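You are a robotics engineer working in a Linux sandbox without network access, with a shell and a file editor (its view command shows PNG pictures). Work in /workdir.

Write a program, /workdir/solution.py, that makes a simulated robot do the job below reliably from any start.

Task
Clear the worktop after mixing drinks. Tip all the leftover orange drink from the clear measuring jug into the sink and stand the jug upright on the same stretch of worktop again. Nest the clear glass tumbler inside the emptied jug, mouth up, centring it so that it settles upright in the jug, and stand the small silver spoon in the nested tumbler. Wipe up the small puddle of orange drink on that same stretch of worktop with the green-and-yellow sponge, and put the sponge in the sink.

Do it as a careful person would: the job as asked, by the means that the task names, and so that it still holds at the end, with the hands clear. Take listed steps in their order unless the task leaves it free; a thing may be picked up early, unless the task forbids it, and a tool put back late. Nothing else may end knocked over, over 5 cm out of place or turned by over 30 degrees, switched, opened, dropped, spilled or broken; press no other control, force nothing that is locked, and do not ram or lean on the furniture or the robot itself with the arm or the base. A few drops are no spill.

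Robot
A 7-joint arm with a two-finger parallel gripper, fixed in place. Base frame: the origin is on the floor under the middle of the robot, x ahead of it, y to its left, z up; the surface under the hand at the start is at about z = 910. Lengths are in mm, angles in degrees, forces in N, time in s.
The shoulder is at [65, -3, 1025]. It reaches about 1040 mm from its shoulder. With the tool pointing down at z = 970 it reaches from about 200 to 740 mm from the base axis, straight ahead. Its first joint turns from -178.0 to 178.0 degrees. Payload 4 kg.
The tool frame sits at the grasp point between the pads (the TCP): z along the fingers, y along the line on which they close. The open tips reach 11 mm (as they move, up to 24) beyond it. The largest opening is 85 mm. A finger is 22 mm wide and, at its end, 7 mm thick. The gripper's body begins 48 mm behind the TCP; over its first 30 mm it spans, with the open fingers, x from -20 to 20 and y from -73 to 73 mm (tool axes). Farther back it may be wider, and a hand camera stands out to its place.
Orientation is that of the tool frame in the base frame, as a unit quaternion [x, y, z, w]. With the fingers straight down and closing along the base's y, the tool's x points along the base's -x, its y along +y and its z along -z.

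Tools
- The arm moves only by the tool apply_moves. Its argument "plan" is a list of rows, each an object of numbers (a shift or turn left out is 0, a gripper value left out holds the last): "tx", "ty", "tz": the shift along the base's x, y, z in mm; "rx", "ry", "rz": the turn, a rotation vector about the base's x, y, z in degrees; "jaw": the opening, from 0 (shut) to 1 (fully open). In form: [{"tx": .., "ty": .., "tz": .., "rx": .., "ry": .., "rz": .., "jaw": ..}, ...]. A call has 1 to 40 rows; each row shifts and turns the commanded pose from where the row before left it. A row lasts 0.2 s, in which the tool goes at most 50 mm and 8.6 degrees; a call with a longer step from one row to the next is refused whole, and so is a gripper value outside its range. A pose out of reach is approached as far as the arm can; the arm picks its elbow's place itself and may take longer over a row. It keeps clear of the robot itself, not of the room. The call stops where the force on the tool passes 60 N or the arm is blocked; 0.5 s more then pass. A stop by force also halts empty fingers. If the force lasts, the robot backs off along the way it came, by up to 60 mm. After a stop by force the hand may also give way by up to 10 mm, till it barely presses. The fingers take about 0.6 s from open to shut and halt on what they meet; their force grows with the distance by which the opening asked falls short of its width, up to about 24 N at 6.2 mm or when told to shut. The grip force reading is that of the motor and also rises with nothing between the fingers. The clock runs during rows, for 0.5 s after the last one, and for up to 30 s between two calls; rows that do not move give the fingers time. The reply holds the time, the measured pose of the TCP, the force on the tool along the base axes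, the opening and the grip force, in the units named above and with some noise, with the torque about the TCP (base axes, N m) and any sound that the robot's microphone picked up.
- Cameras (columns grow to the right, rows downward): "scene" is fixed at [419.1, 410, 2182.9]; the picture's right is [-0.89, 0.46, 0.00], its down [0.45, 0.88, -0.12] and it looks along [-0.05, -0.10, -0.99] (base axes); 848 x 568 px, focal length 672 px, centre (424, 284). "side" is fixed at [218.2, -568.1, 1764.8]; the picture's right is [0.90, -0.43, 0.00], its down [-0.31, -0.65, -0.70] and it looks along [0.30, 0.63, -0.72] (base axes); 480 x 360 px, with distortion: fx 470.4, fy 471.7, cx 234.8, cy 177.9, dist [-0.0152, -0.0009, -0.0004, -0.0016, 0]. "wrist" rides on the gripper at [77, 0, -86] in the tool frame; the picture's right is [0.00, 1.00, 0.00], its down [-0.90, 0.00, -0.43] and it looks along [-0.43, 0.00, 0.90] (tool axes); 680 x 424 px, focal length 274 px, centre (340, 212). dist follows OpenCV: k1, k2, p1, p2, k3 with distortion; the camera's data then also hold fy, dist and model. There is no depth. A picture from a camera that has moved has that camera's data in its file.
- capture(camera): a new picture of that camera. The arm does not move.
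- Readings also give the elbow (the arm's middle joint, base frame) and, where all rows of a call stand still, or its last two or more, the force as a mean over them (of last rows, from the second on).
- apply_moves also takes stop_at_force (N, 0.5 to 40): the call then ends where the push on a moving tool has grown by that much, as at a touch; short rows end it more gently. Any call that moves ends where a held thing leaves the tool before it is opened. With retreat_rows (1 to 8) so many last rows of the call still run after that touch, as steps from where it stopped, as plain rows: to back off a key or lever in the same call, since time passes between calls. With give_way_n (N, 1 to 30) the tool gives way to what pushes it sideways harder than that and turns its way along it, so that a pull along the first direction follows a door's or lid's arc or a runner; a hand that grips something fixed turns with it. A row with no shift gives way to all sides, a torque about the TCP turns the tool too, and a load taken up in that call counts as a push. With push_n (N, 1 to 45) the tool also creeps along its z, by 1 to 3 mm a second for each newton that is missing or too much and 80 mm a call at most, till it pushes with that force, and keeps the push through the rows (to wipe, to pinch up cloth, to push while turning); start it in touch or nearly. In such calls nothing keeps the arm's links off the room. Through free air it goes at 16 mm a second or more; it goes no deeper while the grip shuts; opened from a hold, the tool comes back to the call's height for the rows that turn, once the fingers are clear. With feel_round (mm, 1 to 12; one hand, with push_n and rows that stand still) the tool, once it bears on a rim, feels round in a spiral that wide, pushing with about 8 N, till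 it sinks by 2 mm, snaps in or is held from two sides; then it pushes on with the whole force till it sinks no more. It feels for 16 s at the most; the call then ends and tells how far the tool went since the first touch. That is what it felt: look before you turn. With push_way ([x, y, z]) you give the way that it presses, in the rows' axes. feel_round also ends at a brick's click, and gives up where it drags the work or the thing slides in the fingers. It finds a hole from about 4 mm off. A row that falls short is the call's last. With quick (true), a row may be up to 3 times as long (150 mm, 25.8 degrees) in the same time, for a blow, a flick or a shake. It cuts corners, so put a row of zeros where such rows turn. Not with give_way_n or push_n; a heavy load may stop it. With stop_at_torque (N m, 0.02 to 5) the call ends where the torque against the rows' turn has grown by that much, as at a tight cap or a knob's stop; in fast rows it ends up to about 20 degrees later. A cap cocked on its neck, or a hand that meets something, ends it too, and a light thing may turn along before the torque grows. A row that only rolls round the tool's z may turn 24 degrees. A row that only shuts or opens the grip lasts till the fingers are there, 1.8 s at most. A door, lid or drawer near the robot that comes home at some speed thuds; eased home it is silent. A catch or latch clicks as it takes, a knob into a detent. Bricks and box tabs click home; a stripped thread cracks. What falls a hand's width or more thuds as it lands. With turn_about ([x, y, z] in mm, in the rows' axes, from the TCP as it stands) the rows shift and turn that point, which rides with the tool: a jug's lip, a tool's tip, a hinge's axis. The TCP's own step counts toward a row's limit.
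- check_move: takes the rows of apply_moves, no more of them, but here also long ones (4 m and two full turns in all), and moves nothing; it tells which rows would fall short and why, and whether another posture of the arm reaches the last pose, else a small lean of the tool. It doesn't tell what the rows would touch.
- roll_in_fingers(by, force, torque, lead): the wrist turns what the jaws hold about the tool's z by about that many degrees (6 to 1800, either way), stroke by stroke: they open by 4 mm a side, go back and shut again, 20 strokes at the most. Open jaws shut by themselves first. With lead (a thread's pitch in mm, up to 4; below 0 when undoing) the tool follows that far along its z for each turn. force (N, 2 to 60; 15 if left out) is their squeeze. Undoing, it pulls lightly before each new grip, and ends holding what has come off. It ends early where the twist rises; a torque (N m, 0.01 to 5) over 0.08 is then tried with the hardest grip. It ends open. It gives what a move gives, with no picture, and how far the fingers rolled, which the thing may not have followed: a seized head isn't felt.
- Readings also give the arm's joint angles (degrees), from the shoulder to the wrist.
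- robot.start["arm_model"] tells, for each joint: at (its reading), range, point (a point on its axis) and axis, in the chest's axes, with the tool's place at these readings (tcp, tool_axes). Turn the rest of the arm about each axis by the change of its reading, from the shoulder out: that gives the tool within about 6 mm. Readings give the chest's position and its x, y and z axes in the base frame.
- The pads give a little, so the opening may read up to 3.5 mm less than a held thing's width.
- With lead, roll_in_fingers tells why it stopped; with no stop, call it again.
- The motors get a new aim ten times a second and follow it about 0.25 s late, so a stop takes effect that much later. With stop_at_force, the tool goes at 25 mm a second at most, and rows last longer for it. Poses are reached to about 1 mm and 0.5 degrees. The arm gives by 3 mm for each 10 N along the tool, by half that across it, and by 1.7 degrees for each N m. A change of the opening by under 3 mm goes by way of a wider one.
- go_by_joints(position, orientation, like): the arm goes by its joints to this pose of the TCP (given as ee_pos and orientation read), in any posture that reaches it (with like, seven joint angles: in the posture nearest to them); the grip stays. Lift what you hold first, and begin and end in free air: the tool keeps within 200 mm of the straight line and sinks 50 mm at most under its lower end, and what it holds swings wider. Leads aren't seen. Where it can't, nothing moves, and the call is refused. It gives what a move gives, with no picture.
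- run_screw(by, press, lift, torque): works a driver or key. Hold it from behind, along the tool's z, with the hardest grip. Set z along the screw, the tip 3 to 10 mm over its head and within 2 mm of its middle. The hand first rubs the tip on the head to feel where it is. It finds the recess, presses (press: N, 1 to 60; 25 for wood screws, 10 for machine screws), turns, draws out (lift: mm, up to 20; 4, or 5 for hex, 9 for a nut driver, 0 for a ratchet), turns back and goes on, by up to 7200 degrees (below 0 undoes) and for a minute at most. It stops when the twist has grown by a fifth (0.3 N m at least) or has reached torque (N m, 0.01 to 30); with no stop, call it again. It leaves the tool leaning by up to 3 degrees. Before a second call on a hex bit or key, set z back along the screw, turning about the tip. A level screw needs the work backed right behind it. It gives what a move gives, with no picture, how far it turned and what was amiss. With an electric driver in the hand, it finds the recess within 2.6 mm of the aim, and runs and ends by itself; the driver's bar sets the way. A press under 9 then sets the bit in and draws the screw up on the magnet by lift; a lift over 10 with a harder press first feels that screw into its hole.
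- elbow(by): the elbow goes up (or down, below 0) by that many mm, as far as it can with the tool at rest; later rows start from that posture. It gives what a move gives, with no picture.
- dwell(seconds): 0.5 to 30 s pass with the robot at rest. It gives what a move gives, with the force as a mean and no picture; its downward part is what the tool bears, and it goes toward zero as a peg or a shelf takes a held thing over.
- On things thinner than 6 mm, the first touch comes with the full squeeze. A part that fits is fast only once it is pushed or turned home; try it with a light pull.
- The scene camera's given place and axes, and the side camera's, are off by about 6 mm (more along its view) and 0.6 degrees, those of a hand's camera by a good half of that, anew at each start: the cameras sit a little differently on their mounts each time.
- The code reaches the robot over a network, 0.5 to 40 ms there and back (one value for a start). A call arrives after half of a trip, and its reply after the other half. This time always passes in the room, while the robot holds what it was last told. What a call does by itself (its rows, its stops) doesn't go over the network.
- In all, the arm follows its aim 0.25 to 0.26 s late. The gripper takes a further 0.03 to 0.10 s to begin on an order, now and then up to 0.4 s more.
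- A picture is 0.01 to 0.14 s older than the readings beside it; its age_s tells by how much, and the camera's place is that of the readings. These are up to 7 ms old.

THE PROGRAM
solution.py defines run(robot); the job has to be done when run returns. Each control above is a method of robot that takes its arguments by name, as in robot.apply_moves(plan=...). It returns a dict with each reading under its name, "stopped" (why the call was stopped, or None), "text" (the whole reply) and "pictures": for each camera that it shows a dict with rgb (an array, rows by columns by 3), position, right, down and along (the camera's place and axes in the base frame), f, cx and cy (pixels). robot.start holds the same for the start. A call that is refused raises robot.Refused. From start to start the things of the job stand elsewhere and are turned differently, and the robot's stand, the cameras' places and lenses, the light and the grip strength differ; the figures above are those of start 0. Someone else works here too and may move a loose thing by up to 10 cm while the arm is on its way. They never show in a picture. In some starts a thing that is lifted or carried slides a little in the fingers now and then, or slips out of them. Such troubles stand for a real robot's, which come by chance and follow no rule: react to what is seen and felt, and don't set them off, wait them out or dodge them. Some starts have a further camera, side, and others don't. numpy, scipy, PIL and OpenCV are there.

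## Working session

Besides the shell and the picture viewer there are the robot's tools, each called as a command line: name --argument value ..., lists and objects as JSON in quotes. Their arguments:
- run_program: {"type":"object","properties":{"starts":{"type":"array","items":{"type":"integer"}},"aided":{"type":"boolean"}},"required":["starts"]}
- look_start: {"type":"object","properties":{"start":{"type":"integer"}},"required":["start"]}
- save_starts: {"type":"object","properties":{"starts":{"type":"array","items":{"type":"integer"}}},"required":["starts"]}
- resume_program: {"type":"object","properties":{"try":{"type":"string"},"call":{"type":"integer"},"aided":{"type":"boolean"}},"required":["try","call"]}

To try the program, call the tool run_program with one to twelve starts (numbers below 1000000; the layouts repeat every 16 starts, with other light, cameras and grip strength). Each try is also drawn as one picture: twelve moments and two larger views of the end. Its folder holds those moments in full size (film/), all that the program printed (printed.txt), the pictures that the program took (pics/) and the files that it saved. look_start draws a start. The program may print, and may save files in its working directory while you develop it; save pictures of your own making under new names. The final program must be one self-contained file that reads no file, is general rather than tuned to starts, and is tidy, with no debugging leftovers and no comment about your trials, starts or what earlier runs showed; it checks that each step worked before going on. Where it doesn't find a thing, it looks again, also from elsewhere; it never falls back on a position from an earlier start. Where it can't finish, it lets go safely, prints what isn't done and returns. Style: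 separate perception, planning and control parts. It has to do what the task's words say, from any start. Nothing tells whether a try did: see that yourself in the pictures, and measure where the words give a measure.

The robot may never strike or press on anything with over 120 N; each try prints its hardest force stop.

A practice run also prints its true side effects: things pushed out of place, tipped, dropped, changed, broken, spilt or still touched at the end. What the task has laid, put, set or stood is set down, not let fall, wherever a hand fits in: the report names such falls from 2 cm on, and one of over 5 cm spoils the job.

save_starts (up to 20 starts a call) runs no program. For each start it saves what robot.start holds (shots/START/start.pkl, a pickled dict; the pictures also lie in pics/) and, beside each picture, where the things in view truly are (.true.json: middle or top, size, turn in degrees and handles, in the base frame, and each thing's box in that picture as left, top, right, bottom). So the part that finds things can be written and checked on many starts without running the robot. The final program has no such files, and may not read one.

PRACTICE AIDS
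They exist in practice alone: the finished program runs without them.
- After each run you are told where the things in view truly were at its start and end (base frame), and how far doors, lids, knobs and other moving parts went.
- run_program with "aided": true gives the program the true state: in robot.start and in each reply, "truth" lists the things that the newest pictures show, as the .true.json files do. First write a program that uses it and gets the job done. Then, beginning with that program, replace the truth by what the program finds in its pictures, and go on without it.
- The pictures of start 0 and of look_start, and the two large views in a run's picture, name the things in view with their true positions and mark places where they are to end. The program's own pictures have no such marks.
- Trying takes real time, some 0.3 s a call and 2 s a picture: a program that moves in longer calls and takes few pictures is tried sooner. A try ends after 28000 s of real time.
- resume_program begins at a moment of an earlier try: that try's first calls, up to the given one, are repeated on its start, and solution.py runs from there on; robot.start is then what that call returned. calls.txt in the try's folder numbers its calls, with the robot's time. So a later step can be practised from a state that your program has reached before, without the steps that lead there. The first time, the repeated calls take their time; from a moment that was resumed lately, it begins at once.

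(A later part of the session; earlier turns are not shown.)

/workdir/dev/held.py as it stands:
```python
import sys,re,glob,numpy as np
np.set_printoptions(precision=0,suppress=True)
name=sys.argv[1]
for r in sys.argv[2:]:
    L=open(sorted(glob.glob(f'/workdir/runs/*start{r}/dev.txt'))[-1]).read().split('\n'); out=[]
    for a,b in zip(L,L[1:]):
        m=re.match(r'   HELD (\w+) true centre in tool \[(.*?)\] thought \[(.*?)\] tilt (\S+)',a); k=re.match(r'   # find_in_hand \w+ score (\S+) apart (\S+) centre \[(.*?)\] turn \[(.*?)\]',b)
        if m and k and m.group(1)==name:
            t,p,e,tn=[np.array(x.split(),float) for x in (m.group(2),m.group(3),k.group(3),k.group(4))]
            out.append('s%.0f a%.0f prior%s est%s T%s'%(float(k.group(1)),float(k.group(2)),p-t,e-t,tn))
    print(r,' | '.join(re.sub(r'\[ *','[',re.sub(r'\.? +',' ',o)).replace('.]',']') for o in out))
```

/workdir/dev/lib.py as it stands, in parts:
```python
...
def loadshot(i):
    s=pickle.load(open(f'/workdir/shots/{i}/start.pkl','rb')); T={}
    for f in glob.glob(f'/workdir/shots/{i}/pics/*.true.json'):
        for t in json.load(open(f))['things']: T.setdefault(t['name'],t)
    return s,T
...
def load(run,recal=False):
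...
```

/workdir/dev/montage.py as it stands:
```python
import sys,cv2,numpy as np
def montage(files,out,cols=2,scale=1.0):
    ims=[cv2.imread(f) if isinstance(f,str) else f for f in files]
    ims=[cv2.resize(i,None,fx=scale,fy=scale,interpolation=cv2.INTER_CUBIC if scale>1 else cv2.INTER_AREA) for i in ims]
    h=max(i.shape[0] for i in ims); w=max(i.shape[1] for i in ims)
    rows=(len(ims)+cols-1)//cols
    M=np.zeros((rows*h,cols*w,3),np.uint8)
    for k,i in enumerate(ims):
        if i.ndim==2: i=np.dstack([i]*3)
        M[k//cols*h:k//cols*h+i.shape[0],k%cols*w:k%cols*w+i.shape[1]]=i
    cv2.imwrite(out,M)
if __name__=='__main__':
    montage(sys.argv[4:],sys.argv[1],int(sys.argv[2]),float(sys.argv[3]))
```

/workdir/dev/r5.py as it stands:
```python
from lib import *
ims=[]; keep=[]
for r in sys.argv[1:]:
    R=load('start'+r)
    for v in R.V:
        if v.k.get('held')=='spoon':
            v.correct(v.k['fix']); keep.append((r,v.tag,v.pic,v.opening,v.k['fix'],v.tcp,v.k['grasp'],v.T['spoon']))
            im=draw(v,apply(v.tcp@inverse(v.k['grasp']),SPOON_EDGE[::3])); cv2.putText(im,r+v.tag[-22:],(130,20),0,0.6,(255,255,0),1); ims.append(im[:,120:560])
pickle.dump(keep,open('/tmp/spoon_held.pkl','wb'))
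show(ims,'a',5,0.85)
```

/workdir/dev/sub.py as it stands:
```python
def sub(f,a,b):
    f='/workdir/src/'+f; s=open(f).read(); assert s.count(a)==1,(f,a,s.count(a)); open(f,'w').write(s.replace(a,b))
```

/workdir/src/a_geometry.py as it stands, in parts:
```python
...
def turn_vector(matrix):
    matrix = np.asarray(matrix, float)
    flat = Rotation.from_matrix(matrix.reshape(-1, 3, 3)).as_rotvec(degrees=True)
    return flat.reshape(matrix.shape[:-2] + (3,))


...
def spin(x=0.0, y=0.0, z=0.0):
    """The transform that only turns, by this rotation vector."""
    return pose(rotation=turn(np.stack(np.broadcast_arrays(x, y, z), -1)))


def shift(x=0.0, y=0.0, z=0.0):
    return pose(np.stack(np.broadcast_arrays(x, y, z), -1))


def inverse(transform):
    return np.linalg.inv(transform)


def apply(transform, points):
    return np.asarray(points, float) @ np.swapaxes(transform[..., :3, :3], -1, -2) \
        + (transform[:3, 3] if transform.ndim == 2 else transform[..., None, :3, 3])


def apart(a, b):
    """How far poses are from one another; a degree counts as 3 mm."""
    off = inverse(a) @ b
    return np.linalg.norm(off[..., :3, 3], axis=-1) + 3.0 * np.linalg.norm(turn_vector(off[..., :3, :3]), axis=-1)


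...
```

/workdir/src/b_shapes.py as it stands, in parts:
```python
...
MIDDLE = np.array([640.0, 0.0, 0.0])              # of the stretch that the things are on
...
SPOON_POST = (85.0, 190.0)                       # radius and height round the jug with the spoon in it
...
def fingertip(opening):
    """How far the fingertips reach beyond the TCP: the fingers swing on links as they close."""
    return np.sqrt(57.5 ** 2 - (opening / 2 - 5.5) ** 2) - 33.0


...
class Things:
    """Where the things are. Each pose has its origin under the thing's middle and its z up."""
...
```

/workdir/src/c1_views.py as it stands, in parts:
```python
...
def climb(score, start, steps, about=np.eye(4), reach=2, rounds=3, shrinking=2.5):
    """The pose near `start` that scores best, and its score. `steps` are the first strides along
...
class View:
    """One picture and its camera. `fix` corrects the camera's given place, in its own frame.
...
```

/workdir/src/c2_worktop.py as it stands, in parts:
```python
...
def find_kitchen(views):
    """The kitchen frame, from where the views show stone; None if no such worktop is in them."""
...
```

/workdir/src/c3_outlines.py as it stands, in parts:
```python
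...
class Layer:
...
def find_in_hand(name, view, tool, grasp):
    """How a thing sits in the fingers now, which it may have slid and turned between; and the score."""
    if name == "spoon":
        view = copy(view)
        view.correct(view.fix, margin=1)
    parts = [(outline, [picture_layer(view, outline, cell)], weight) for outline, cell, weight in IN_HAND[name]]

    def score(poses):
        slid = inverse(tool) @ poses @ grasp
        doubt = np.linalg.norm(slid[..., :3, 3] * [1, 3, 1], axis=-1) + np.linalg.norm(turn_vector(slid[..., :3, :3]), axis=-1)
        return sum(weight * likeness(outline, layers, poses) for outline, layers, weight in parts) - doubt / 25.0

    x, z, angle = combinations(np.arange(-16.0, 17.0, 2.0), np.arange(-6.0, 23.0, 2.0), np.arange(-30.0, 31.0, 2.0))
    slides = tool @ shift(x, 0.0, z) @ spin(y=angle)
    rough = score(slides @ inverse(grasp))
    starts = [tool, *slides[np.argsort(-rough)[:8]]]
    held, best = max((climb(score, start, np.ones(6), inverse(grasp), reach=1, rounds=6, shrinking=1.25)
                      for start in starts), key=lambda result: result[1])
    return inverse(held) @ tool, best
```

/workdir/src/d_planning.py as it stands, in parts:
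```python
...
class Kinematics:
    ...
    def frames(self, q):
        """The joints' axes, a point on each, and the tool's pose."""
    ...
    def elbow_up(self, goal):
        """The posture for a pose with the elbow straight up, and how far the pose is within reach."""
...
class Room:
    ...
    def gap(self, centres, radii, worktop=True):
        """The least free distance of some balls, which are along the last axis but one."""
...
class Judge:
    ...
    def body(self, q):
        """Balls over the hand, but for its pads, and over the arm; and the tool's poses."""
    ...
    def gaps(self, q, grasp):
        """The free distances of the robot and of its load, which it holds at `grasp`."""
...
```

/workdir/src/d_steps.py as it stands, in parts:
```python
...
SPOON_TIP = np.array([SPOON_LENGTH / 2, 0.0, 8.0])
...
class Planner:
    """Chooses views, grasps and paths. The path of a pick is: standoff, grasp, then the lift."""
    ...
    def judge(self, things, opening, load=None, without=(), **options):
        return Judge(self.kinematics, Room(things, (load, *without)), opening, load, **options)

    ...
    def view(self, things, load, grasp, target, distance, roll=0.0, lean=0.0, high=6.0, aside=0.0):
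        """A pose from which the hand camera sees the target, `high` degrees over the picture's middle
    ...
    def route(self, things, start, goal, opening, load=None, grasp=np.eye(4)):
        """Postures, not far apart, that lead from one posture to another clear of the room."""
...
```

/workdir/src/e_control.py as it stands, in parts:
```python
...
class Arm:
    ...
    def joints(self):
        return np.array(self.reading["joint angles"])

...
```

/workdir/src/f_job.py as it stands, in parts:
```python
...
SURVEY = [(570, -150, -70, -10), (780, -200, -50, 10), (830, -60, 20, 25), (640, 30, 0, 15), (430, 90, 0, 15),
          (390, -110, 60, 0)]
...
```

```bash
cd /workdir && python3 dev/digest.py 42 43 44 45 46; cat > dev/r6.py <<'EOF'
from lib import *
def probe(s,tag):
    P=Planner(s); K=find_kitchen([View(s['pictures']['scene'])]); q=np.array(s['joint angles'])
    if K is None: print(tag,'no kitchen'); return
    th=Things(K,bystanders=[(*apply(K, MIDDLE)[:2], 480.0, SPOON_POST[1])]); J=P.judge(th,85.)
    c,r,tool=J.body(q); g=[float(J.room.gap(c[i:i+1],r[i:i+1])) for i in range(len(r))]; out=[]
    for x, y, roll, lean in SURVEY:
        try: pl=P.view(th,None,np.eye(4),apply(K,[x,y,0.]),400.,roll=roll,lean=lean); rt=P.route(th,q,pl.joints[0],85.); q=pl.joints[0]; out.append(len(rt))
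        except NoPlan as e: out.append(str(e))
    print(tag,np.round(s['joint angles']),'tcp',apply(inverse(K),tool[:3,3]).round(),'gap %.0f ball %d'%(min(g),np.argmin(g)),out)
if __name__=='__main__':
    probe(pickle.load(open('/workdir/runs/014_start47/log.pkl','rb'))[0][2],47)
    for i in range(16): probe(loadshot(i)[0],i)
EOF
timeout 500 python3 dev/r6.py
```

```text
== 42
   97 MOVED spoon [597.0, -71.0, 1013.0] -> [596.0, -65.0, 1008.0] yaw 166.0 178.0 tilt 64
   153 !!! undone [] clock 333.2 real 760
   jugn6 40 | tumblern6 36 | spoonn6 34 | spongen6 27 | jugn1 16 16 16 13 16 15 | Hjug 17/6 18/11 15/13 15/8 | drink_left 0.028 | tumblern1 15 10 18 21 | Htumbler 19/6 24/8 | standing_spoon 4.938 13.250 | spoonn1 18 17 | Hspoon 2/98 2/121 | spongen1 15 15 16 | puddle_left 0.231 0.098
== 43
   156 !!! undone [] clock 352.9 real 779
   jugn6 40 | tumblern6 22 | spoonn6 48 | spongen6 29 | jugn1 16 16 14 12!(2,-3,-13°) 14 10!(2,-1,-9°) 15 14 | Hjug 12/15 15/19 16/3 10/24 11/14 | drink_left -0.001 | tumblern1 15 13 18 18 | Htumbler 19/6 21/4 19/8 20/5 | standing_spoon 4.597 11.620 | spoonn1 19 16 | Hspoon 5/18 6/7 | spongen1 15 16 18 | puddle_left 0.256 0.069
== 44
   155 !!! undone [] clock 336.8 real 764
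   jugn6 40 | tumblern6 24 | spoonn6 47 | spongen6 25 | jugn1 16 15 17 14 19 13 | Hjug 16/10 16/8 13/15 14/10 | drink_left -0.004 | tumblern1 18 14 18 21 | Htumbler 20/5 23/5 | standing_spoon 4.905 11.663 | spoonn1 20 18 | Hspoon 8/3 6/11 | spongen1 15 15 18 | puddle_left 0.226 0.099
== 45
   51 MOVED tumbler [459.0, 349.0, 956.0] -> [511.0, 316.0, 956.0] yaw 26.0 25.0 tilt 0
   53 !!! Trouble: the tumbler has moved
   53 MOVED tumbler [511.0, 316.0, 956.0] -> [517.0, 313.0, 956.0] yaw 25.0 25.0 tilt 0
   170 !!! undone [] clock 366.8 real 823
   jugn6 43 37 | tumblern6 25 31 | spoonn6 38 34 | spongen6 28 27 | jugn1 17 15 15 12 16 17 | Hjug 9/9 14/5 10/8 9/11 | drink_left 0.015 | tumblern1 16 17 12 18 20 | Htumbler 19/4 23/6 | standing_spoon 4.106 7.594 | spoonn1 18 17 | Hspoon 8/4 7/6 | spongen1 15 16 18 | puddle_left 0.246 0.076
== 46
   167 !!! undone [] clock 346.3 real 800
   jugn6 40 | tumblern6 26 | spoonn6 43 | spongen6 27 | jugn1 14 13 16 13 18 17 | Hjug 17/12 18/11 14/10 17/9 | drink_left 0.007 | tumblern1 19 16 19 14 10 19 20 | Htumbler 18/6 17/3 20/9 20/10 | standing_spoon 2.503 11.961 | spoonn1 20 18 | Hspoon 9/11 5/21 | spongen1 14 15 18!(-2,3,45°) | puddle_left 0.210 0.064
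47 [122. -25.  72.  68.  27. 118. 141.] tcp [ 176. -205.  335.] gap 171 ball 0 ['no clear route', 'no clear route', 'no clear route', 'no clear route', 'no clear route', 'no clear route']
0 [ 62.   8.   2.  56.  -0. 116. 120.] tcp [ 200. -212.  358.] gap 43 ball 18 [4, 1, 2, 1, 1, 2]
1 [ 32.  17.  -2.  49.   1. 114. 146.] tcp [ 426. -200.  336.] gap 105 ball 18 [4, 1, 2, 1, 1, 2]
2 [ 51.   8.   1.  55.  -0. 117. 131.] tcp [ 320. -215.  366.] gap 54 ball 18 ['no clear route', 'no clear route', 'no clear route', 'no clear route', 'no clear route', 'no clear route']
3 [ -30.    6.   21.   59.   -2.  115. -130.] tcp [ 486. -232.  356.] gap 98 ball 18 [2, 1, 2, 1, 1, 2]
4 [ -28.    5.   22.   65.   -2.  111. -131.] tcp [ 426. -261.  336.] gap 88 ball 18 [2, 1, 2, 1, 1, 2]
5 [ -57.   10.   26.   53.   -5.  118. -100.] tcp [ 534. -417.  364.] gap 129 ball 18 [3, 1, 2, 1, 1, 2]
6 [ 23.  17. -14.  49.   4. 114. 145.] tcp [ 377. -200.  336.] gap 120 ball 18 [4, 1, 2, 1, 1, 2]
7 [ -57.    8.   16.   62.   -2.  111. -109.] tcp [ 575. -445.  335.] gap 107 ball 18 [2, 1, 2, 1, 1, 2]
8 [ 69.   7.   7.  62.  -1. 111. 118.] tcp [ 152. -269.  336.] gap 38 ball 18 [4, 1, 2, 1, 1, 2]
9 [ 76.   9.   1.  60.  -0. 111. 105.] tcp [ 118. -247.  336.] gap 23 ball 17 [3, 1, 2, 1, 1, 2]
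10 [ 44.   5.   0.  64.   0. 111. 137.] tcp [ 246. -220.  336.] gap 57 ball 18 [4, 1, 2, 1, 1, 2]
11 [ -50.    7.   19.   62.   -2.  111. -112.] tcp [ 518. -354.  336.] gap 106 ball 18 [1, 1, 2, 1, 1, 2]
12 [ -46.   18.   -4.   48.    1.  114. -138.] tcp [ 533. -215.  336.] gap 172 ball 4 [2, 1, 2, 1, 1, 2]
13 [ 56.  19.   4.  46.  -1. 115. 128.] tcp [ 222. -120.  336.] gap 70 ball 18 [4, 1, 2, 1, 1, 2]
14 [ 18.  18. -20.  49.   6. 114. 146.] tcp [ 412. -201.  336.] gap 129 ball 18 [4, 1, 2, 1, 1, 2]
15 [  6.   4. -17.  66.   1. 111. 158.] tcp [  86. -227.  336.] gap 72 ball 18 [4, 1, 2, 1, 1, 2]
```

```bash
cd /workdir && cat > dev/r7.py <<'EOF'
from lib import *
for s in (pickle.load(open('/workdir/runs/014_start47/log.pkl','rb'))[0][2],loadshot(2)[0]):
    P=Planner(s); K=find_kitchen([View(s['pictures']['scene'])]); q=np.array(s['joint angles'])
    th=Things(K,bystanders=[(*apply(K, MIDDLE)[:2], 480.0, SPOON_POST[1])]); J=P.judge(th,85.)
    x,y,roll,lean=SURVEY[0]; pl=P.view(th,None,np.eye(4),apply(K,[x,y,0.]),400.,roll=roll,lean=lean); print(q,pl.joints[0],pl.badness,'elbow up at start',P.kinematics.elbow_up(P.kinematics.frames(q)[2])[0])
    for t in np.linspace(0,1,9):
        qq=q+t*(pl.joints[0]-q); c,r,tool=J.body(qq); g=[float(J.room.gap(c[i:i+1],r[i:i+1])) for i in range(len(r))]; print('  ',qq,'tcp',tool[:3,3],'elbow',c[-1],'gap %.0f ball %d'%(min(g),np.argmin(g)),J.gaps(qq[None,None],np.eye(4)[None])[0])
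EOF
timeout 500 python3 dev/r7.py
```

```text
[122.2 -25.3  72.1  68.   27.2 117.5 141.4] [-29.8  30.9  -0.   37.8  18.5 109.7 -67. ] 0.11666666666666667 elbow up at start [  6.4   3.    0.   66.4  -0.  110.6 173.5]
   [122.2 -25.3  72.1  68.   27.2 117.5 141.4] tcp [ 374.3   35.1 1245.5] elbow [ 161.3 -142.4 1407.6] gap 171 ball 0 [[141.9]]
   [103.2 -18.3  63.1  64.2  26.1 116.5 115.4] tcp [ 365.5    6.6 1291.6] elbow [  97.6 -121.2 1425.9] gap 174 ball 18 [[173.7]]
   [ 84.2 -11.2  54.1  60.4  25.  115.6  89.3] tcp [ 362.7   -8.3 1324.5] elbow [  60.3  -77.4 1438.3] gap 116 ball 18 [[115.8]]
   [ 65.2  -4.2  45.1  56.7  24.  114.6  63.3] tcp [ 374.4  -18.7 1341.6] elbow [  55.7  -27.  1444.6] gap 70 ball 18 [[69.9]]
   [ 46.2   2.8  36.   52.9  22.9 113.6  37.2] tcp [ 401.5  -37.8 1341.9] elbow [  81.9   13.1 1444.7] gap 56 ball 18 [[56.2]]
   [ 27.2   9.9  27.   49.1  21.8 112.6  11.2] tcp [ 436.9  -77.  1325.7] elbow [ 129.5   28.8 1438.7] gap 84 ball 18 [[84.5]]
   [  8.2  16.9  18.   45.3  20.7 111.7 -14.9] tcp [ 467.5 -142.  1295. ] elbow [ 183.8   12.  1426.7] gap 141 ball 18 [[140.8]]
   [-10.8  23.9   9.   41.6  19.6 110.7 -40.9] tcp [ 478.8 -230.8 1253.2] elbow [ 227.6  -37.6 1408.8] gap 163 ball 0 [[138.5]]
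   [-29.8  30.9  -0.   37.8  18.5 109.7 -67. ] tcp [ 459.3 -333.9 1204.1] elbow [ 245.2 -112.3 1385.5] gap 124 ball 0 [[95.7]]
[ 50.6   7.5   1.3  55.3  -0.2 117.2 130.6] [ 28.5  23.3   0.   49.5  14.7 105.9 -52.3] 0.08333333333333333 elbow up at start [ 49.8   7.5   0.   55.3  -0.  117.2 130.2]
   [ 50.6   7.5   1.3  55.3  -0.2 117.2 130.6] tcp [ 275.9  255.8 1276.1] elbow [  98.9   39.2 1442. ] gap 54 ball 18 [[53.6]]
   [ 47.8   9.5   1.1  54.6   1.7 115.8 107.7] tcp [ 306.3  252.9 1268. ] elbow [ 110.4   47.8 1439.9] gap 59 ball 18 [[58.8]]
   [ 45.1  11.4   1.   53.9   3.5 114.4  84.9] tcp [ 336.8  247.2 1259.6] elbow [ 122.7   55.4 1437.2] gap 66 ball 18 [[66.2]]
   [ 42.3  13.4   0.8  53.1   5.4 113.   62. ] tcp [ 367.1  238.9 1250.9] elbow [ 135.7   61.8 1434.1] gap 76 ball 18 [[75.5]]
   [ 39.5  15.4   0.7  52.4   7.2 111.5  39.2] tcp [ 397.1  228.  1242. ] elbow [ 149.4   67.  1430.5] gap 87 ball 18 [[86.6]]
   [ 36.8  17.4   0.5  51.7   9.1 110.1  16.3] tcp [ 426.5  214.5 1232.9] elbow [ 163.7   70.9 1426.4] gap 99 ball 18 [[99.1]]
   [ 34.   19.3   0.3  51.   11.  108.7  -6.6] tcp [ 455.1  198.5 1223.6] elbow [ 178.3   73.5 1421.9] gap 113 ball 18 [[111.7]]
   [ 31.2  21.3   0.2  50.2  12.8 107.3 -29.4] tcp [ 482.8  180.  1214. ] elbow [ 193.3   74.7 1416.9] gap 128 ball 18 [[102.]]
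   [ 28.5  23.3   0.   49.5  14.7 105.9 -52.3] tcp [ 509.3  159.2 1204.3] elbow [ 208.5   74.6 1411.4] gap 122 ball 0 [[94.]]
```

```bash
cd /workdir && cat > dev/r7.py <<'EOF'
from lib import *
for s in (pickle.load(open('/workdir/runs/014_start47/log.pkl','rb'))[0][2],loadshot(2)[0],loadshot(1)[0]):
    P=Planner(s); print(P.kinematics.low,P.kinematics.high,s['arm_model']['range'])
EOF
timeout 500 python3 dev/r7.py; grep -n "range" -r dev/x/*.py | head -3; python3 - <<'EOF'
import pickle,glob
for f in sorted(glob.glob('/workdir/runs/01[134]*/log.pkl')):
    s=pickle.load(open(f,'rb'))[0][2]; print(f.split('/')[-2],s['arm_model']['range'],s['joint angles'])
EOF
```

```text
[-175. -126. -175.    2. -175. -117. -175.] [175. 126. 175. 145. 175. 117. 175.] [[-175.0, 175.0], [-126.0, 126.0], [-175.0, 175.0], [2.0, 145.0], [-175.0, 175.0], [-117.0, 117.0], [-175.0, 175.0]]
[-175. -126. -175.    2. -175. -117. -175.] [175. 126. 175. 145. 175. 117. 175.] [[-175.0, 175.0], [-126.0, 126.0], [-175.0, 175.0], [2.0, 145.0], [-175.0, 175.0], [-117.0, 117.0], [-175.0, 175.0]]
[-175. -126. -175.    2. -175. -117. -175.] [175. 126. 175. 145. 175. 117. 175.] [[-175.0, 175.0], [-126.0, 126.0], [-175.0, 175.0], [2.0, 145.0], [-175.0, 175.0], [-117.0, 117.0], [-175.0, 175.0]]
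dev/x/e4.py:56:    for k in range(3):
dev/x/e5.py:37:    for k in range(3):
dev/x/job0.py:39:        for attempt in range(6):
011_start32 [[-175.0, 175.0], [-126.0, 126.0], [-175.0, 175.0], [2.0, 145.0], [-175.0, 175.0], [-117.0, 117.0], [-175.0, 175.0]] [119.8, -22.7, 75.1, 68.0, 24.5, 115.9, 145.3]
011_start34 [[-175.0, 175.0], [-126.0, 126.0], [-175.0, 175.0], [2.0, 145.0], [-175.0, 175.0], [-117.0, 117.0], [-175.0, 175.0]] [59.7, 19.6, 2.4, 45.1, -0.9, 115.3, 122.3]
011_start35 [[-175.0, 175.0], [-126.0, 126.0], [-175.0, 175.0], [2.0, 145.0], [-175.0, 175.0], [-117.0, 117.0], [-175.0, 175.0]] [1.5, 3.6, 35.3, 66.4, -2.2, 110.7, -147.0]
013_start36 [[-175.0, 175.0], [-126.0, 126.0], [-175.0, 175.0], [2.0, 145.0], [-175.0, 175.0], [-117.0, 117.0], [-175.0, 175.0]] [21.2, 3.1, 45.4, 67.2, -2.3, 110.7, -156.6]
013_start37 [[-175.0, 175.0], [-126.0, 126.0], [-175.0, 175.0], [2.0, 145.0], [-175.0, 175.0], [-117.0, 117.0], [-175.0, 175.0]] [-4.3, 3.6, 29.2, 66.2, -1.9, 110.7, -147.2]
013_start38 [[-175.0, 175.0], [-126.0, 126.0], [-175.0, 175.0], [2.0, 145.0], [-175.0, 175.0], [-117.0, 117.0], [-175.0, 175.0]] [56.4, 3.7, 71.9, 68.0, -3.8, 110.8, -165.9]
013_start39 [[-175.0, 175.0], [-126.0, 126.0], [-175.0, 175.0], [2.0, 145.0], [-175.0, 175.0], [-117.0, 117.0], [-175.0, 175.0]] [122.2, -20.3, 78.0, 67.9, 22.0, 114.7, 144.6]
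013_start40 [[-175.0, 175.0], [-126.0, 126.0], [-175.0, 175.0], [2.0, 145.0], [-175.0, 175.0], [-117.0, 117.0], [-175.0, 175.0]] [21.2, 17.1, -13.5, 49.3, 4.3, 113.9, 147.6]
013_start41 [[-175.0, 175.0], [-126.0, 126.0], [-175.0, 175.0], [2.0, 145.0], [-175.0, 175.0], [-117.0, 117.0], [-175.0, 175.0]] [2.4, 3.0, 26.4, 66.6, -1.4, 110.6, -156.5]
014_start42 [[-175.0, 175.0], [-126.0, 126.0], [-175.0, 175.0], [2.0, 145.0], [-175.0, 175.0], [-117.0, 117.0], [-175.0, 175.0]] [35.3, 11.1, -2.6, 56.9, 0.7, 111.9, 142.3]
014_start43 [[-175.0, 175.0], [-126.0, 126.0], [-175.0, 175.0], [2.0, 145.0], [-175.0, 175.0], [-117.0, 117.0], [-175.0, 175.0]] [-36.1, 5.7, 21.0, 63.7, -2.2, 111.0, -123.7]
014_start44 [[-175.0, 175.0], [-126.0, 126.0], [-175.0, 175.0], [2.0, 145.0], [-175.0, 175.0], [-117.0, 117.0], [-175.0, 175.0]] [-48.0, 6.8, 18.2, 62.4, -2.3, 111.1, -114.8]
014_start45 [[-175.0, 175.0], [-126.0, 126.0], [-175.0, 175.0], [2.0, 145.0], [-175.0, 175.0], [-117.0, 117.0], [-175.0, 175.0]] [83.8, 9.7, 2.4, 58.7, -0.4, 111.7, 98.4]
014_start46 [[-175.0, 175.0], [-126.0, 126.0], [-175.0, 175.0], [2.0, 145.0], [-175.0, 175.0], [-117.0, 117.0], [-175.0, 175.0]] [23.5, 17.2, -12.8, 49.2, 4.1, 114.0, 145.9]
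014_start47 [[-175.0, 175.0], [-126.0, 126.0], [-175.0, 175.0], [2.0, 145.0], [-175.0, 175.0], [-117.0, 117.0], [-175.0, 175.0]] [122.2, -25.3, 72.1, 68.0, 27.2, 117.5, 141.4]
```

```bash
cd /workdir && python3 - <<'EOF'
import sys; sys.path.insert(0,'dev')
from sub import sub
sub('d_steps.py','''        usable = (gap.min(-1) > min(gap[0, 0] - 1.0, 3.0)) \\
            & (np.minimum(stops - kinematics.low, kinematics.high - stops)[:, 1:3].min((1, 2)) > 0.5)
''','''        within = (np.minimum(raised - kinematics.low, kinematics.high - raised).min(-1) > 0.5) | (up + back == 0.0)
        usable = within[0, first] & within[1, second] & (gap.min(-1) > min(gap[0, 0] - 1.0, 3.0))
''')
EOF
timeout 500 python3 dev/r6.py | cut -c1-150 | head -4; python3 dev/held.py spoon 42 43 44 45 46; grep "stand_spoon/stand_spoon\|HELD spoon" runs/014_start42/dev.txt | grep -v swing | cut -c1-200; sed -i "s#/tmp/spoon_held.pkl#/tmp/spoon_held2.pkl#" dev/r5.py; timeout 500 python3 dev/r5.py 42 43 44 45 46
```

```text
47 [122. -25.  72.  68.  27. 118. 141.] tcp [ 176. -205.  335.] gap 171 ball 0 [4, 1, 2, 1, 1, 2]
0 [ 62.   8.   2.  56.  -0. 116. 120.] tcp [ 200. -212.  358.] gap 43 ball 18 [4, 1, 2, 1, 1, 2]
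1 [ 32.  17.  -2.  49.   1. 114. 146.] tcp [ 426. -200.  336.] gap 105 ball 18 [4, 1, 2, 1, 1, 2]
2 [ 51.   8.   1.  55.  -0. 117. 131.] tcp [ 320. -215.  366.] gap 54 ball 18 [4, 1, 2, 1, 1, 2]
42 s2 a98 prior[1 3 -4] est[-28 4 12] T[2 -21 1] | s2 a121 prior[1 4 -4] est[-26 4 18] T[-3 -28 -1]
43 s5 a18 prior[-2 -0 -2] est[6 0 13] T[0 0 -0] | s6 a7 prior[-2 0 -1] est[-2 0 2] T[1 -1 -0]
44 s8 a3 prior[-0 0 -0] est[0 -0 1] T[-0 -0 0] | s6 a11 prior[0 0 -1] est[1 0 -2] T[-3 0 -1]
45 s8 a4 prior[-1 1 -1] est[-1 0 -1] T[1 1 0] | s7 a6 prior[-1 1 -1] est[-2 0 2] T[-1 -0 -0]
46 s9 a11 prior[-1 -0 -1] est[-1 -2 2] T[2 2 1] | s5 a21 prior[-1 -1 -1] est[2 2 16] T[-1 -0 1]
77 stand_spoon/stand_spoon/take_for_jug/take/pick_up/set_fingers 176.9 [529.2, -55.6, 1173.6] F [0.5, -0.4, 0.6] w 29.7 0.0 q [-3, 8, 5, 78, -1, 75, 1] 
78 stand_spoon/stand_spoon/take_for_jug/take/pick_up/set_fingers/rest 177.9 [529.2, -55.6, 1173.5] F [0.5, -0.2, -0.4] w 29.7 0.0 q [-3, 8, 5, 78, -1, 75, 1] 
81 stand_spoon/stand_spoon/take_for_jug/take/pick_up/aimed/snap wrist
82 stand_spoon/stand_spoon/take_for_jug/take/pick_up/feel 186.9 [809.7, -154.6, 956.0] F [-0.1, -0.1, 0.5] w 29.7 0.1 q [-5, 61, 1, 26, 16, 78, -68] 
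83 stand_spoon/stand_spoon/take_for_jug/take/pick_up/aimed/snap wrist
84 stand_spoon/stand_spoon/take_for_jug/take/pick_up/lower/feel 189.4 [811.5, -157.9, 949.0] F [-0.5, 0.0, 0.3] w 29.7 0.1 q [-5, 62, 1, 26, 16, 77, -68] 
85 stand_spoon/stand_spoon/take_for_jug/take/pick_up/lower/feel 192.0 [812.3, -156.8, 938.0] F [1.1, 0.6, 0.5] w 29.7 0.2 q [-5, 62, 1, 28, 16, 76, -68] stopped in row 11: the force on the tool change
86 stand_spoon/stand_spoon/take_for_jug/take/pick_up/close_on/set_fingers 193.0 [813.4, -156.1, 946.8] F [0.8, 0.9, 8.4] w 3.0 28.6 q [-5, 62, 1, 27, 16, 76, -69] 
87 stand_spoon/stand_spoon/take_for_jug/take/pick_up/close_on/set_fingers/rest 194.0 [813.4, -156.2, 946.8] F [1.3, 0.9, 9.0] w 3.0 27.7 q [-5, 62, 1, 27, 16, 76, -69] 
88 stand_spoon/stand_spoon/take_for_jug/take/pick_up/go 194.9 [812.2, -156.4, 950.5] F [0.5, 0.4, -0.5] w 2.5 28.3 q [-5, 62, 1, 26, 16, 78, -68] 
89 stand_spoon/stand_spoon/take_for_jug/take/pick_up/go 196.6 [790.9, -152.1, 1007.0] F [-0.9, 0.1, -0.3] w 2.5 28.5 q [-5, 56, 1, 27, 15, 82, -67] 
90 stand_spoon/stand_spoon/take_for_jug/take/pick_up/snap wrist
   HELD spoon true centre in tool [36.9  3.6 38.6] thought [38.   6.8 34.6] tilt 82 w 2.5
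95 stand_spoon/stand_spoon/snap wrist
   HELD spoon true centre in tool [36.7  3.2 38.6] thought [38.   6.8 34.6] tilt 86 w 2.5
96 stand_spoon/stand_spoon/lower/feel 219.6 [594.5, -61.0, 1078.8] F [-0.1, -0.2, 0.0] w 2.5 28.4 q [11, 8, 2, 114, 64, 30, 109] 
97 stand_spoon/stand_spoon/lower/feel 221.7 [594.0, -62.6, 1065.8] F [-0.8, 0.6, 0.2] w 2.5 28.2 q [11, 9, 3, 115, 68, 29, 105] stopped in row 8: the force on the tool changed by as much as was aske
98 stand_spoon/stand_spoon/let_go/set_fingers 222.6 [594.0, -62.5, 1065.7] F [0.6, -0.5, 0.2] w 30.1 0.0 q [11, 9, 3, 115, 68, 29, 105] 
99 stand_spoon/stand_spoon/let_go/set_fingers/rest 223.6 [594.0, -62.5, 1065.8] F [0.1, -1.1, 0.2] w 30.1 0.0 q [11, 9, 3, 115, 68, 29, 105] 
100 stand_spoon/stand_spoon/go 227.5 [553.7, -41.9, 1154.9] F [1.1, -0.2, 1.2] w 30.1 0.0 q [13, -1, 0, 108, 49, 42, 125] 
107 stand_spoon/stand_spoon/look/snap wrist
112 stand_spoon/stand_spoon/look/snap wrist
```

View /workdir/view/a.png

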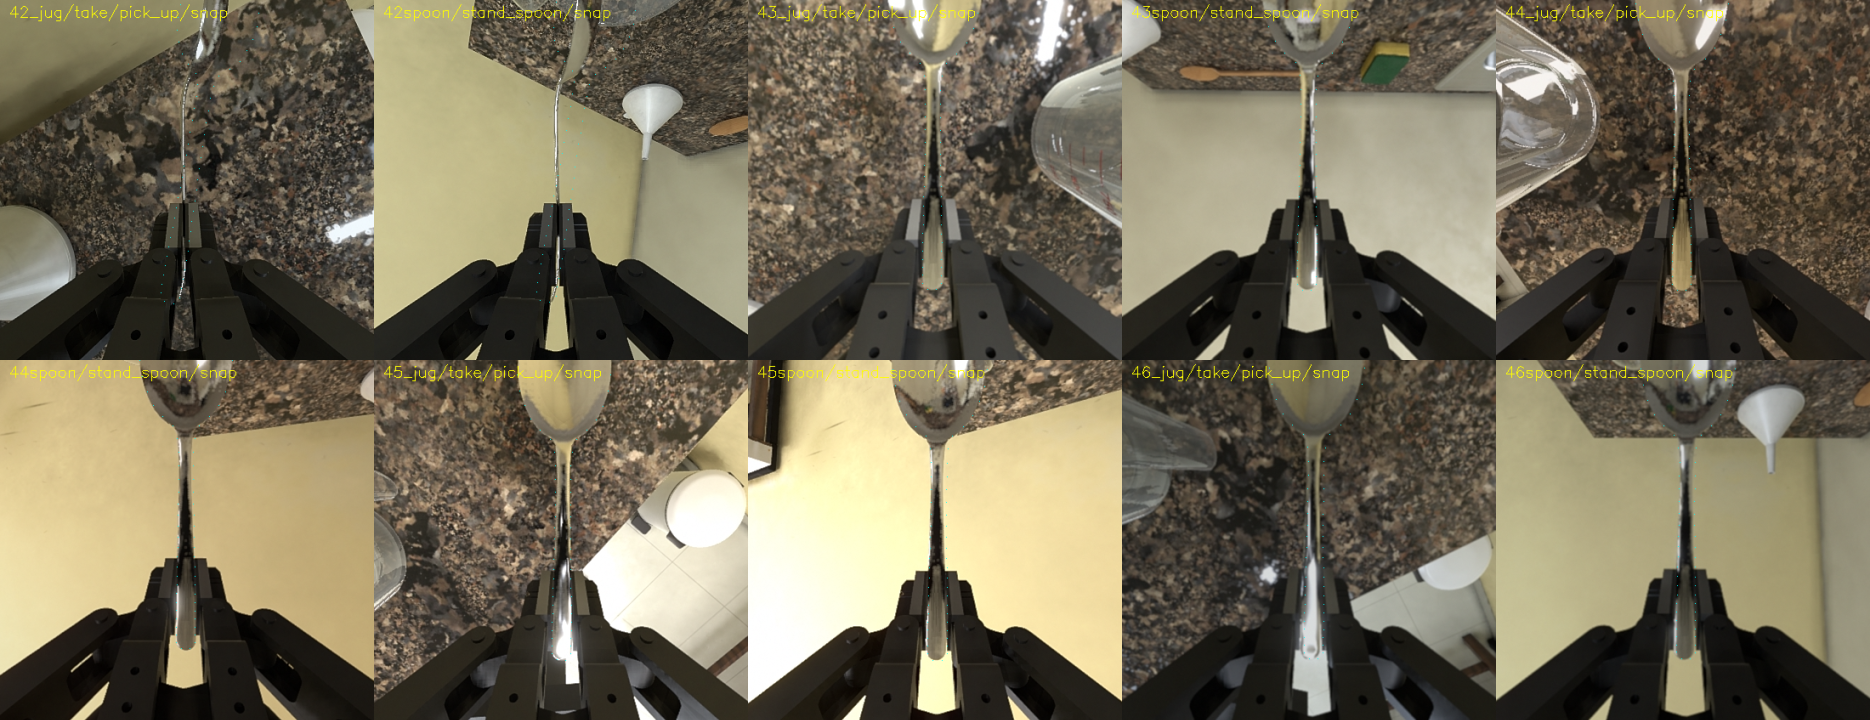

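```bash
cd /workdir && cat > dev/r8.py <<'EOF'
from lib import *
from multiprocessing import Pool
cv2.setNumThreads(1)
D=pickle.load(open('/tmp/spoon_held.pkl','rb'))+pickle.load(open('/tmp/spoon_held2.pkl','rb'))
D=[d for d in D if d[3]>5]
SL=[(0,0),(0,10),(0,-10),(8,17),(-8,-17),(8,-12),(-8,12)]
def one(d):
    r,tag,pic,w,fix,tcp,grasp,T=d; v=View(pic,w,fix); out=[]
    true=inverse(grasp); true[:3,3]+=np.clip(apply(inverse(tcp),T['centre'])-apply(true,[0,0,9]),-9,9)*[1,0,0]
    for dx,a in SL:
        prior=inverse(shift(z=21.)@shift(dx)@spin(y=a)@shift(z=-21.)@true)
        g,s=find_in_hand('spoon',v,tcp,prior); e=apply(inverse(g),SPOON_TIP)-apply(true,SPOON_TIP)
        out.append('%4.1f a%-3.0f(%3.0f %3.0f)'%(s,apart(inverse(g),inverse(prior)),e[0],e[2]))
    return '%s %+d h%3.0f '%(r,np.sign(grasp[0,0]),grasp[0,3])+'|'.join(out)
with Pool(2) as P:
    for l in P.imap(one,D): print(l,flush=True)
EOF
python3 - <<'EOF'
import sys; sys.path.insert(0,'dev')
from sub import sub
sub('c3_outlines.py','''        slid = inverse(tool) @ poses @ grasp
        doubt = np.linalg.norm(slid[..., :3, 3] * [1, 3, 1], axis=-1) + np.linalg.norm(turn_vector(slid[..., :3, :3]), axis=-1)
''','''        slid = inverse(pads) @ poses @ grasp @ pinch
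        doubt = np.linalg.norm(slid[..., :3, 3] * [1, 3, 12 if name == "spoon" else 1], axis=-1) \\
            + np.linalg.norm(turn_vector(slid[..., :3, :3]) * [2, 1, 2], axis=-1)
''')
sub('c3_outlines.py','''    parts = [(outline, [picture_layer''','''    pinch = shift(z=fingertip(view.opening) - 5.0)
    pads = tool @ pinch
    parts = [(outline, [picture_layer''')
sub('c3_outlines.py','''    slides = tool @ shift(x, 0.0, z) @ spin(y=angle)
    rough = score(slides @ inverse(grasp))
    starts = [tool, *slides[np.argsort(-rough)[:8]]]
    held, best = max((climb(score, start, np.ones(6), inverse(grasp), reach=1, rounds=6, shrinking=1.25)
''','''    slides, thing = pads @ shift(x, 0.0, z) @ spin(y=angle), inverse(grasp @ pinch)
    starts = [pads, *slides[np.argsort(-score(slides @ thing))[:8]]]
    held, best = max((climb(score, start, np.ones(6), thing, reach=1, rounds=6, shrinking=1.25)
''')
EOF
timeout 560 python3 dev/r8.py
```

```text
32 +1 h-44  6.5 a3  ( -2   1)| 6.2 a35 ( -2  -2)| 6.1 a33 ( -2   3)| 5.5 a64 ( -2  -2)| 5.7 a66 ( -2   2)| 6.0 a15 ( -1  37)| 5.7 a44 ( -2  -2)
32 +1 h-44  7.1 a7  ( -2   3)| 6.8 a42 ( -2   2)| 7.0 a33 ( -2   2)| 6.1 a68 ( -1   1)| 6.2 a67 ( -2   2)| 6.3 a41 ( -2   4)| 6.4 a51 ( -2   2)
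34 -1 h-44  4.0 a47 ( 12  26)| 4.3 a12 ( 12  26)| 3.6 a82 ( 12  26)| 4.2 a24 ( 12  26)| 3.0 a11 ( -3 -41)| 3.1 a36 ( -0  -8)| 4.1 a18 ( 12  26)
34 -1 h-44  3.7 a9  (  2   4)| 3.6 a6  (  9  22)| 3.3 a25 ( -4 -38)| 3.5 a14 ( 26  45)| 3.5 a12 ( -3 -44)| 3.1 a37 ( -3 -45)| 3.2 a15 ( 10  25)
35 +1 h-47  8.1 a5  ( -1  -0)| 7.8 a39 ( -1   1)| 7.9 a36 ( -1   0)| 7.6 a67 ( -1   0)| 7.7 a72 ( -1  -1)| 7.5 a44 ( -1  -0)| 7.2 a51 ( -2   3)
35 +1 h-47  5.9 a7  ( -2   1)| 5.7 a42 ( -3   2)| 5.8 a29 ( -3   5)| 5.4 a71 ( -2   2)| 5.6 a67 ( -2   2)| 5.2 a39 ( -3   4)| 5.4 a49 ( -3   1)
36 +1 h  4  7.6 a7  ( -1   1)| 7.2 a36 ( -1   1)| 7.2 a28 ( -1   2)| 6.5 a60 ( -1   0)| 6.6 a64 ( -1   0)| 7.3 a38 ( -1   2)| 7.3 a50 ( -1   2)
36 +1 h  4  8.0 a11 ( -1  -1)| 7.8 a33 ( -2  -0)| 7.7 a31 ( -2   0)| 7.1 a55 ( -2  -2)| 6.8 a68 ( -1  -1)| 7.7 a40 ( -1   1)| 7.8 a48 ( -1   1)
36 +1 h  3  7.7 a18 ( -1   9)| 7.3 a48 ( -1   9)| 7.7 a16 ( -1   9)| 6.9 a68 ( -1   6)| 7.2 a46 ( -1   8)| 7.3 a28 ( -0   9)| 6.9 a66 ( -1  10)
36 +1 h-44  7.3 a9  ( -0   0)| 6.9 a34 ( -1  -2)| 7.0 a37 ( -0   0)| 6.6 a69 ( -1   2)| 6.7 a66 ( -1   2)| 6.2 a38 ( -2   5)| 6.2 a42 (  0  -5)
36 +1 h-44  7.0 a3  ( -1  -0)| 6.7 a40 ( -1   1)| 6.8 a34 ( -2   2)| 6.5 a72 ( -2   4)| 6.7 a63 ( -2   4)| 6.3 a40 ( -2   4)| 6.2 a54 ( -3   5)
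37 -1 h -0  5.2 a15 (  1  -6)| 5.3 a22 ( -3   7)| 5.4 a11 (  4 -11)| 4.9 a48 ( -2   9)| 4.9 a48 (  2  -5)| 5.4 a3  ( 10 -17)| 5.2 a24 ( -3   8)
37 -1 h -0  4.6 a33 (  7 -14)| 4.2 a62 (  7 -14)| 5.0 a8  (  8 -15)| 4.3 a81 (  6  -8)| 4.4 a39 (  7 -12)| 5.0 a9  (  8 -15)| 3.7 a69 (  4 -14)
37 +1 h-44  6.3 a10 ( -3   4)| 6.0 a37 ( -2  -1)| 6.0 a31 ( -3   4)| 5.9 a75 ( -2   5)| 6.1 a62 ( -3   5)| 5.8 a37 ( -3   7)| 5.4 a43 ( -2  -3)
37 +1 h-44  5.9 a6  ( -2   1)| 5.6 a39 ( -2   1)| 5.4 a11 ( -6  28)| 4.8 a93 ( -4  18)| 5.1 a28 ( -6  28)| 5.3 a12 ( -6  28)| 4.1 a28 ( -0 -13)
38 -1 h-44  4.3 a6  (  1   2)| 5.0 a7  ( 11  23)| 3.9 a24 ( -2  -8)| 4.3 a21 ( 12  26)| 3.9 a11 ( -2 -37)| 3.9 a19 ( -3 -23)| 4.7 a17 ( 11  23)
38 -1 h-44  3.8 a0  (  0  -0)| 4.0 a11 ( 11  23)| 3.9 a3  ( -2 -22)| 4.1 a7  ( 21  39)| 3.6 a12 ( -3 -35)| 3.6 a11 ( -2 -28)| 3.6 a20 ( 11  23)
39 -1 h-44  4.7 a14 (  2   8)| 4.7 a11 (  6  17)| 4.3 a51 (  1   8)| 4.7 a8  ( 21  41)| 4.2 a79 (  0   9)| 4.1 a58 (  3   7)| 4.3 a23 (  7  17)
39 -1 h-44  4.9 a23 (  4  12)| 4.9 a19 (  4  12)| 3.8 a7  ( -2 -19)| 4.5 a4  ( 21  38)| 3.7 a5  ( -4 -41)| 3.5 a64 (  2 -63)| 4.2 a27 (  6  15)
40 -1 h-48  4.3 a7  (  4   2)| 4.1 a25 (  3   7)| 3.8 a34 ( -1  -2)| 3.8 a43 (  8  16)| 3.9 a34 ( -9 -18)| 3.7 a26 ( 14 -17)| 3.7 a34 (  4   7)
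40 -1 h-48  5.0 a18 ( -3  -9)| 4.7 a15 ( 11  14)| 4.7 a34 (  0  -2)| 4.6 a44 (  9  15)| 4.1 a65 ( -1  -1)| 4.2 a42 (  1  -3)| 4.2 a28 ( 11  14)
41 +1 h-44  7.2 a10 ( -2   0)| 6.7 a39 ( -2   1)| 6.9 a38 ( -2  -1)| 6.3 a69 ( -2   2)| 6.5 a59 ( -3   7)| 6.3 a41 ( -2   3)| 6.2 a49 ( -2   1)
41 +1 h-44  7.5 a13 ( -2   7)| 7.2 a47 ( -2   6)| 7.3 a22 ( -3  10)| 6.8 a73 ( -2   4)| 6.9 a54 ( -3  10)| 7.0 a33 ( -3   9)| 6.8 a59 ( -3   8)
43 +1 h-44  4.2 a11 ( -2   5)| 4.3 a17 (  3 -14)| 4.9 a15 (  1  16)| 3.7 a89 (  4  17)| 4.1 a31 (  1  31)| 4.7 a6  (  2  26)| 3.9 a41 ( -1  -4)
43 +1 h-44  6.1 a3  ( -2  -0)| 5.7 a37 ( -2  -1)| 5.7 a36 ( -2   1)| 5.4 a71 ( -2   3)| 5.6 a60 ( -2   6)| 5.1 a8  (  0  33)| 5.0 a50 ( -2   2)
44 +1 h-44  7.7 a3  (  0   2)| 7.1 a37 (  1  -2)| 7.4 a37 (  0   0)| 6.8 a67 (  0   1)| 6.9 a66 (  0   2)| 6.8 a39 ( -0   3)| 6.6 a44 (  1  -4)
44 +1 h-44  6.3 a3  (  0   2)| 6.0 a39 (  0   1)| 6.1 a37 (  0   1)| 5.3 a60 (  1  -3)| 5.5 a58 ( -0   8)| 5.9 a9  ( -2  31)| 5.7 a48 (  1  -1)
45 +1 h-45  8.0 a4  ( -1  -2)| 7.7 a35 ( -1  -1)| 7.6 a40 ( -1  -2)| 7.1 a63 ( -1  -2)| 7.1 a67 ( -2   2)| 7.1 a47 ( -1  -1)| 7.1 a45 ( -1  -1)
45 +1 h-45  6.5 a7  ( -2   2)| 6.1 a42 ( -3   2)| 6.5 a36 ( -2   1)| 6.1 a72 ( -2   4)| 6.3 a64 ( -2   3)| 5.9 a15 ( -7  24)| 5.7 a53 ( -3   4)
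46 +1 h-45  8.3 a3  ( -1  -0)| 7.9 a39 ( -1   0)| 8.0 a36 ( -1   1)| 7.6 a63 ( -0  -1)| 7.7 a73 ( -0  -2)| 7.6 a42 ( -1   2)| 7.5 a49 ( -1   1)
46 +1 h-45  4.9 a5  ( -1  -1)| 4.7 a33 (  0  -3)| 4.9 a17 (  1  28)| 4.6 a97 ( -0  21)| 4.8 a46 (  1  18)| 5.2 a6  (  1  29)| 4.6 a43 (  0  -3)
```

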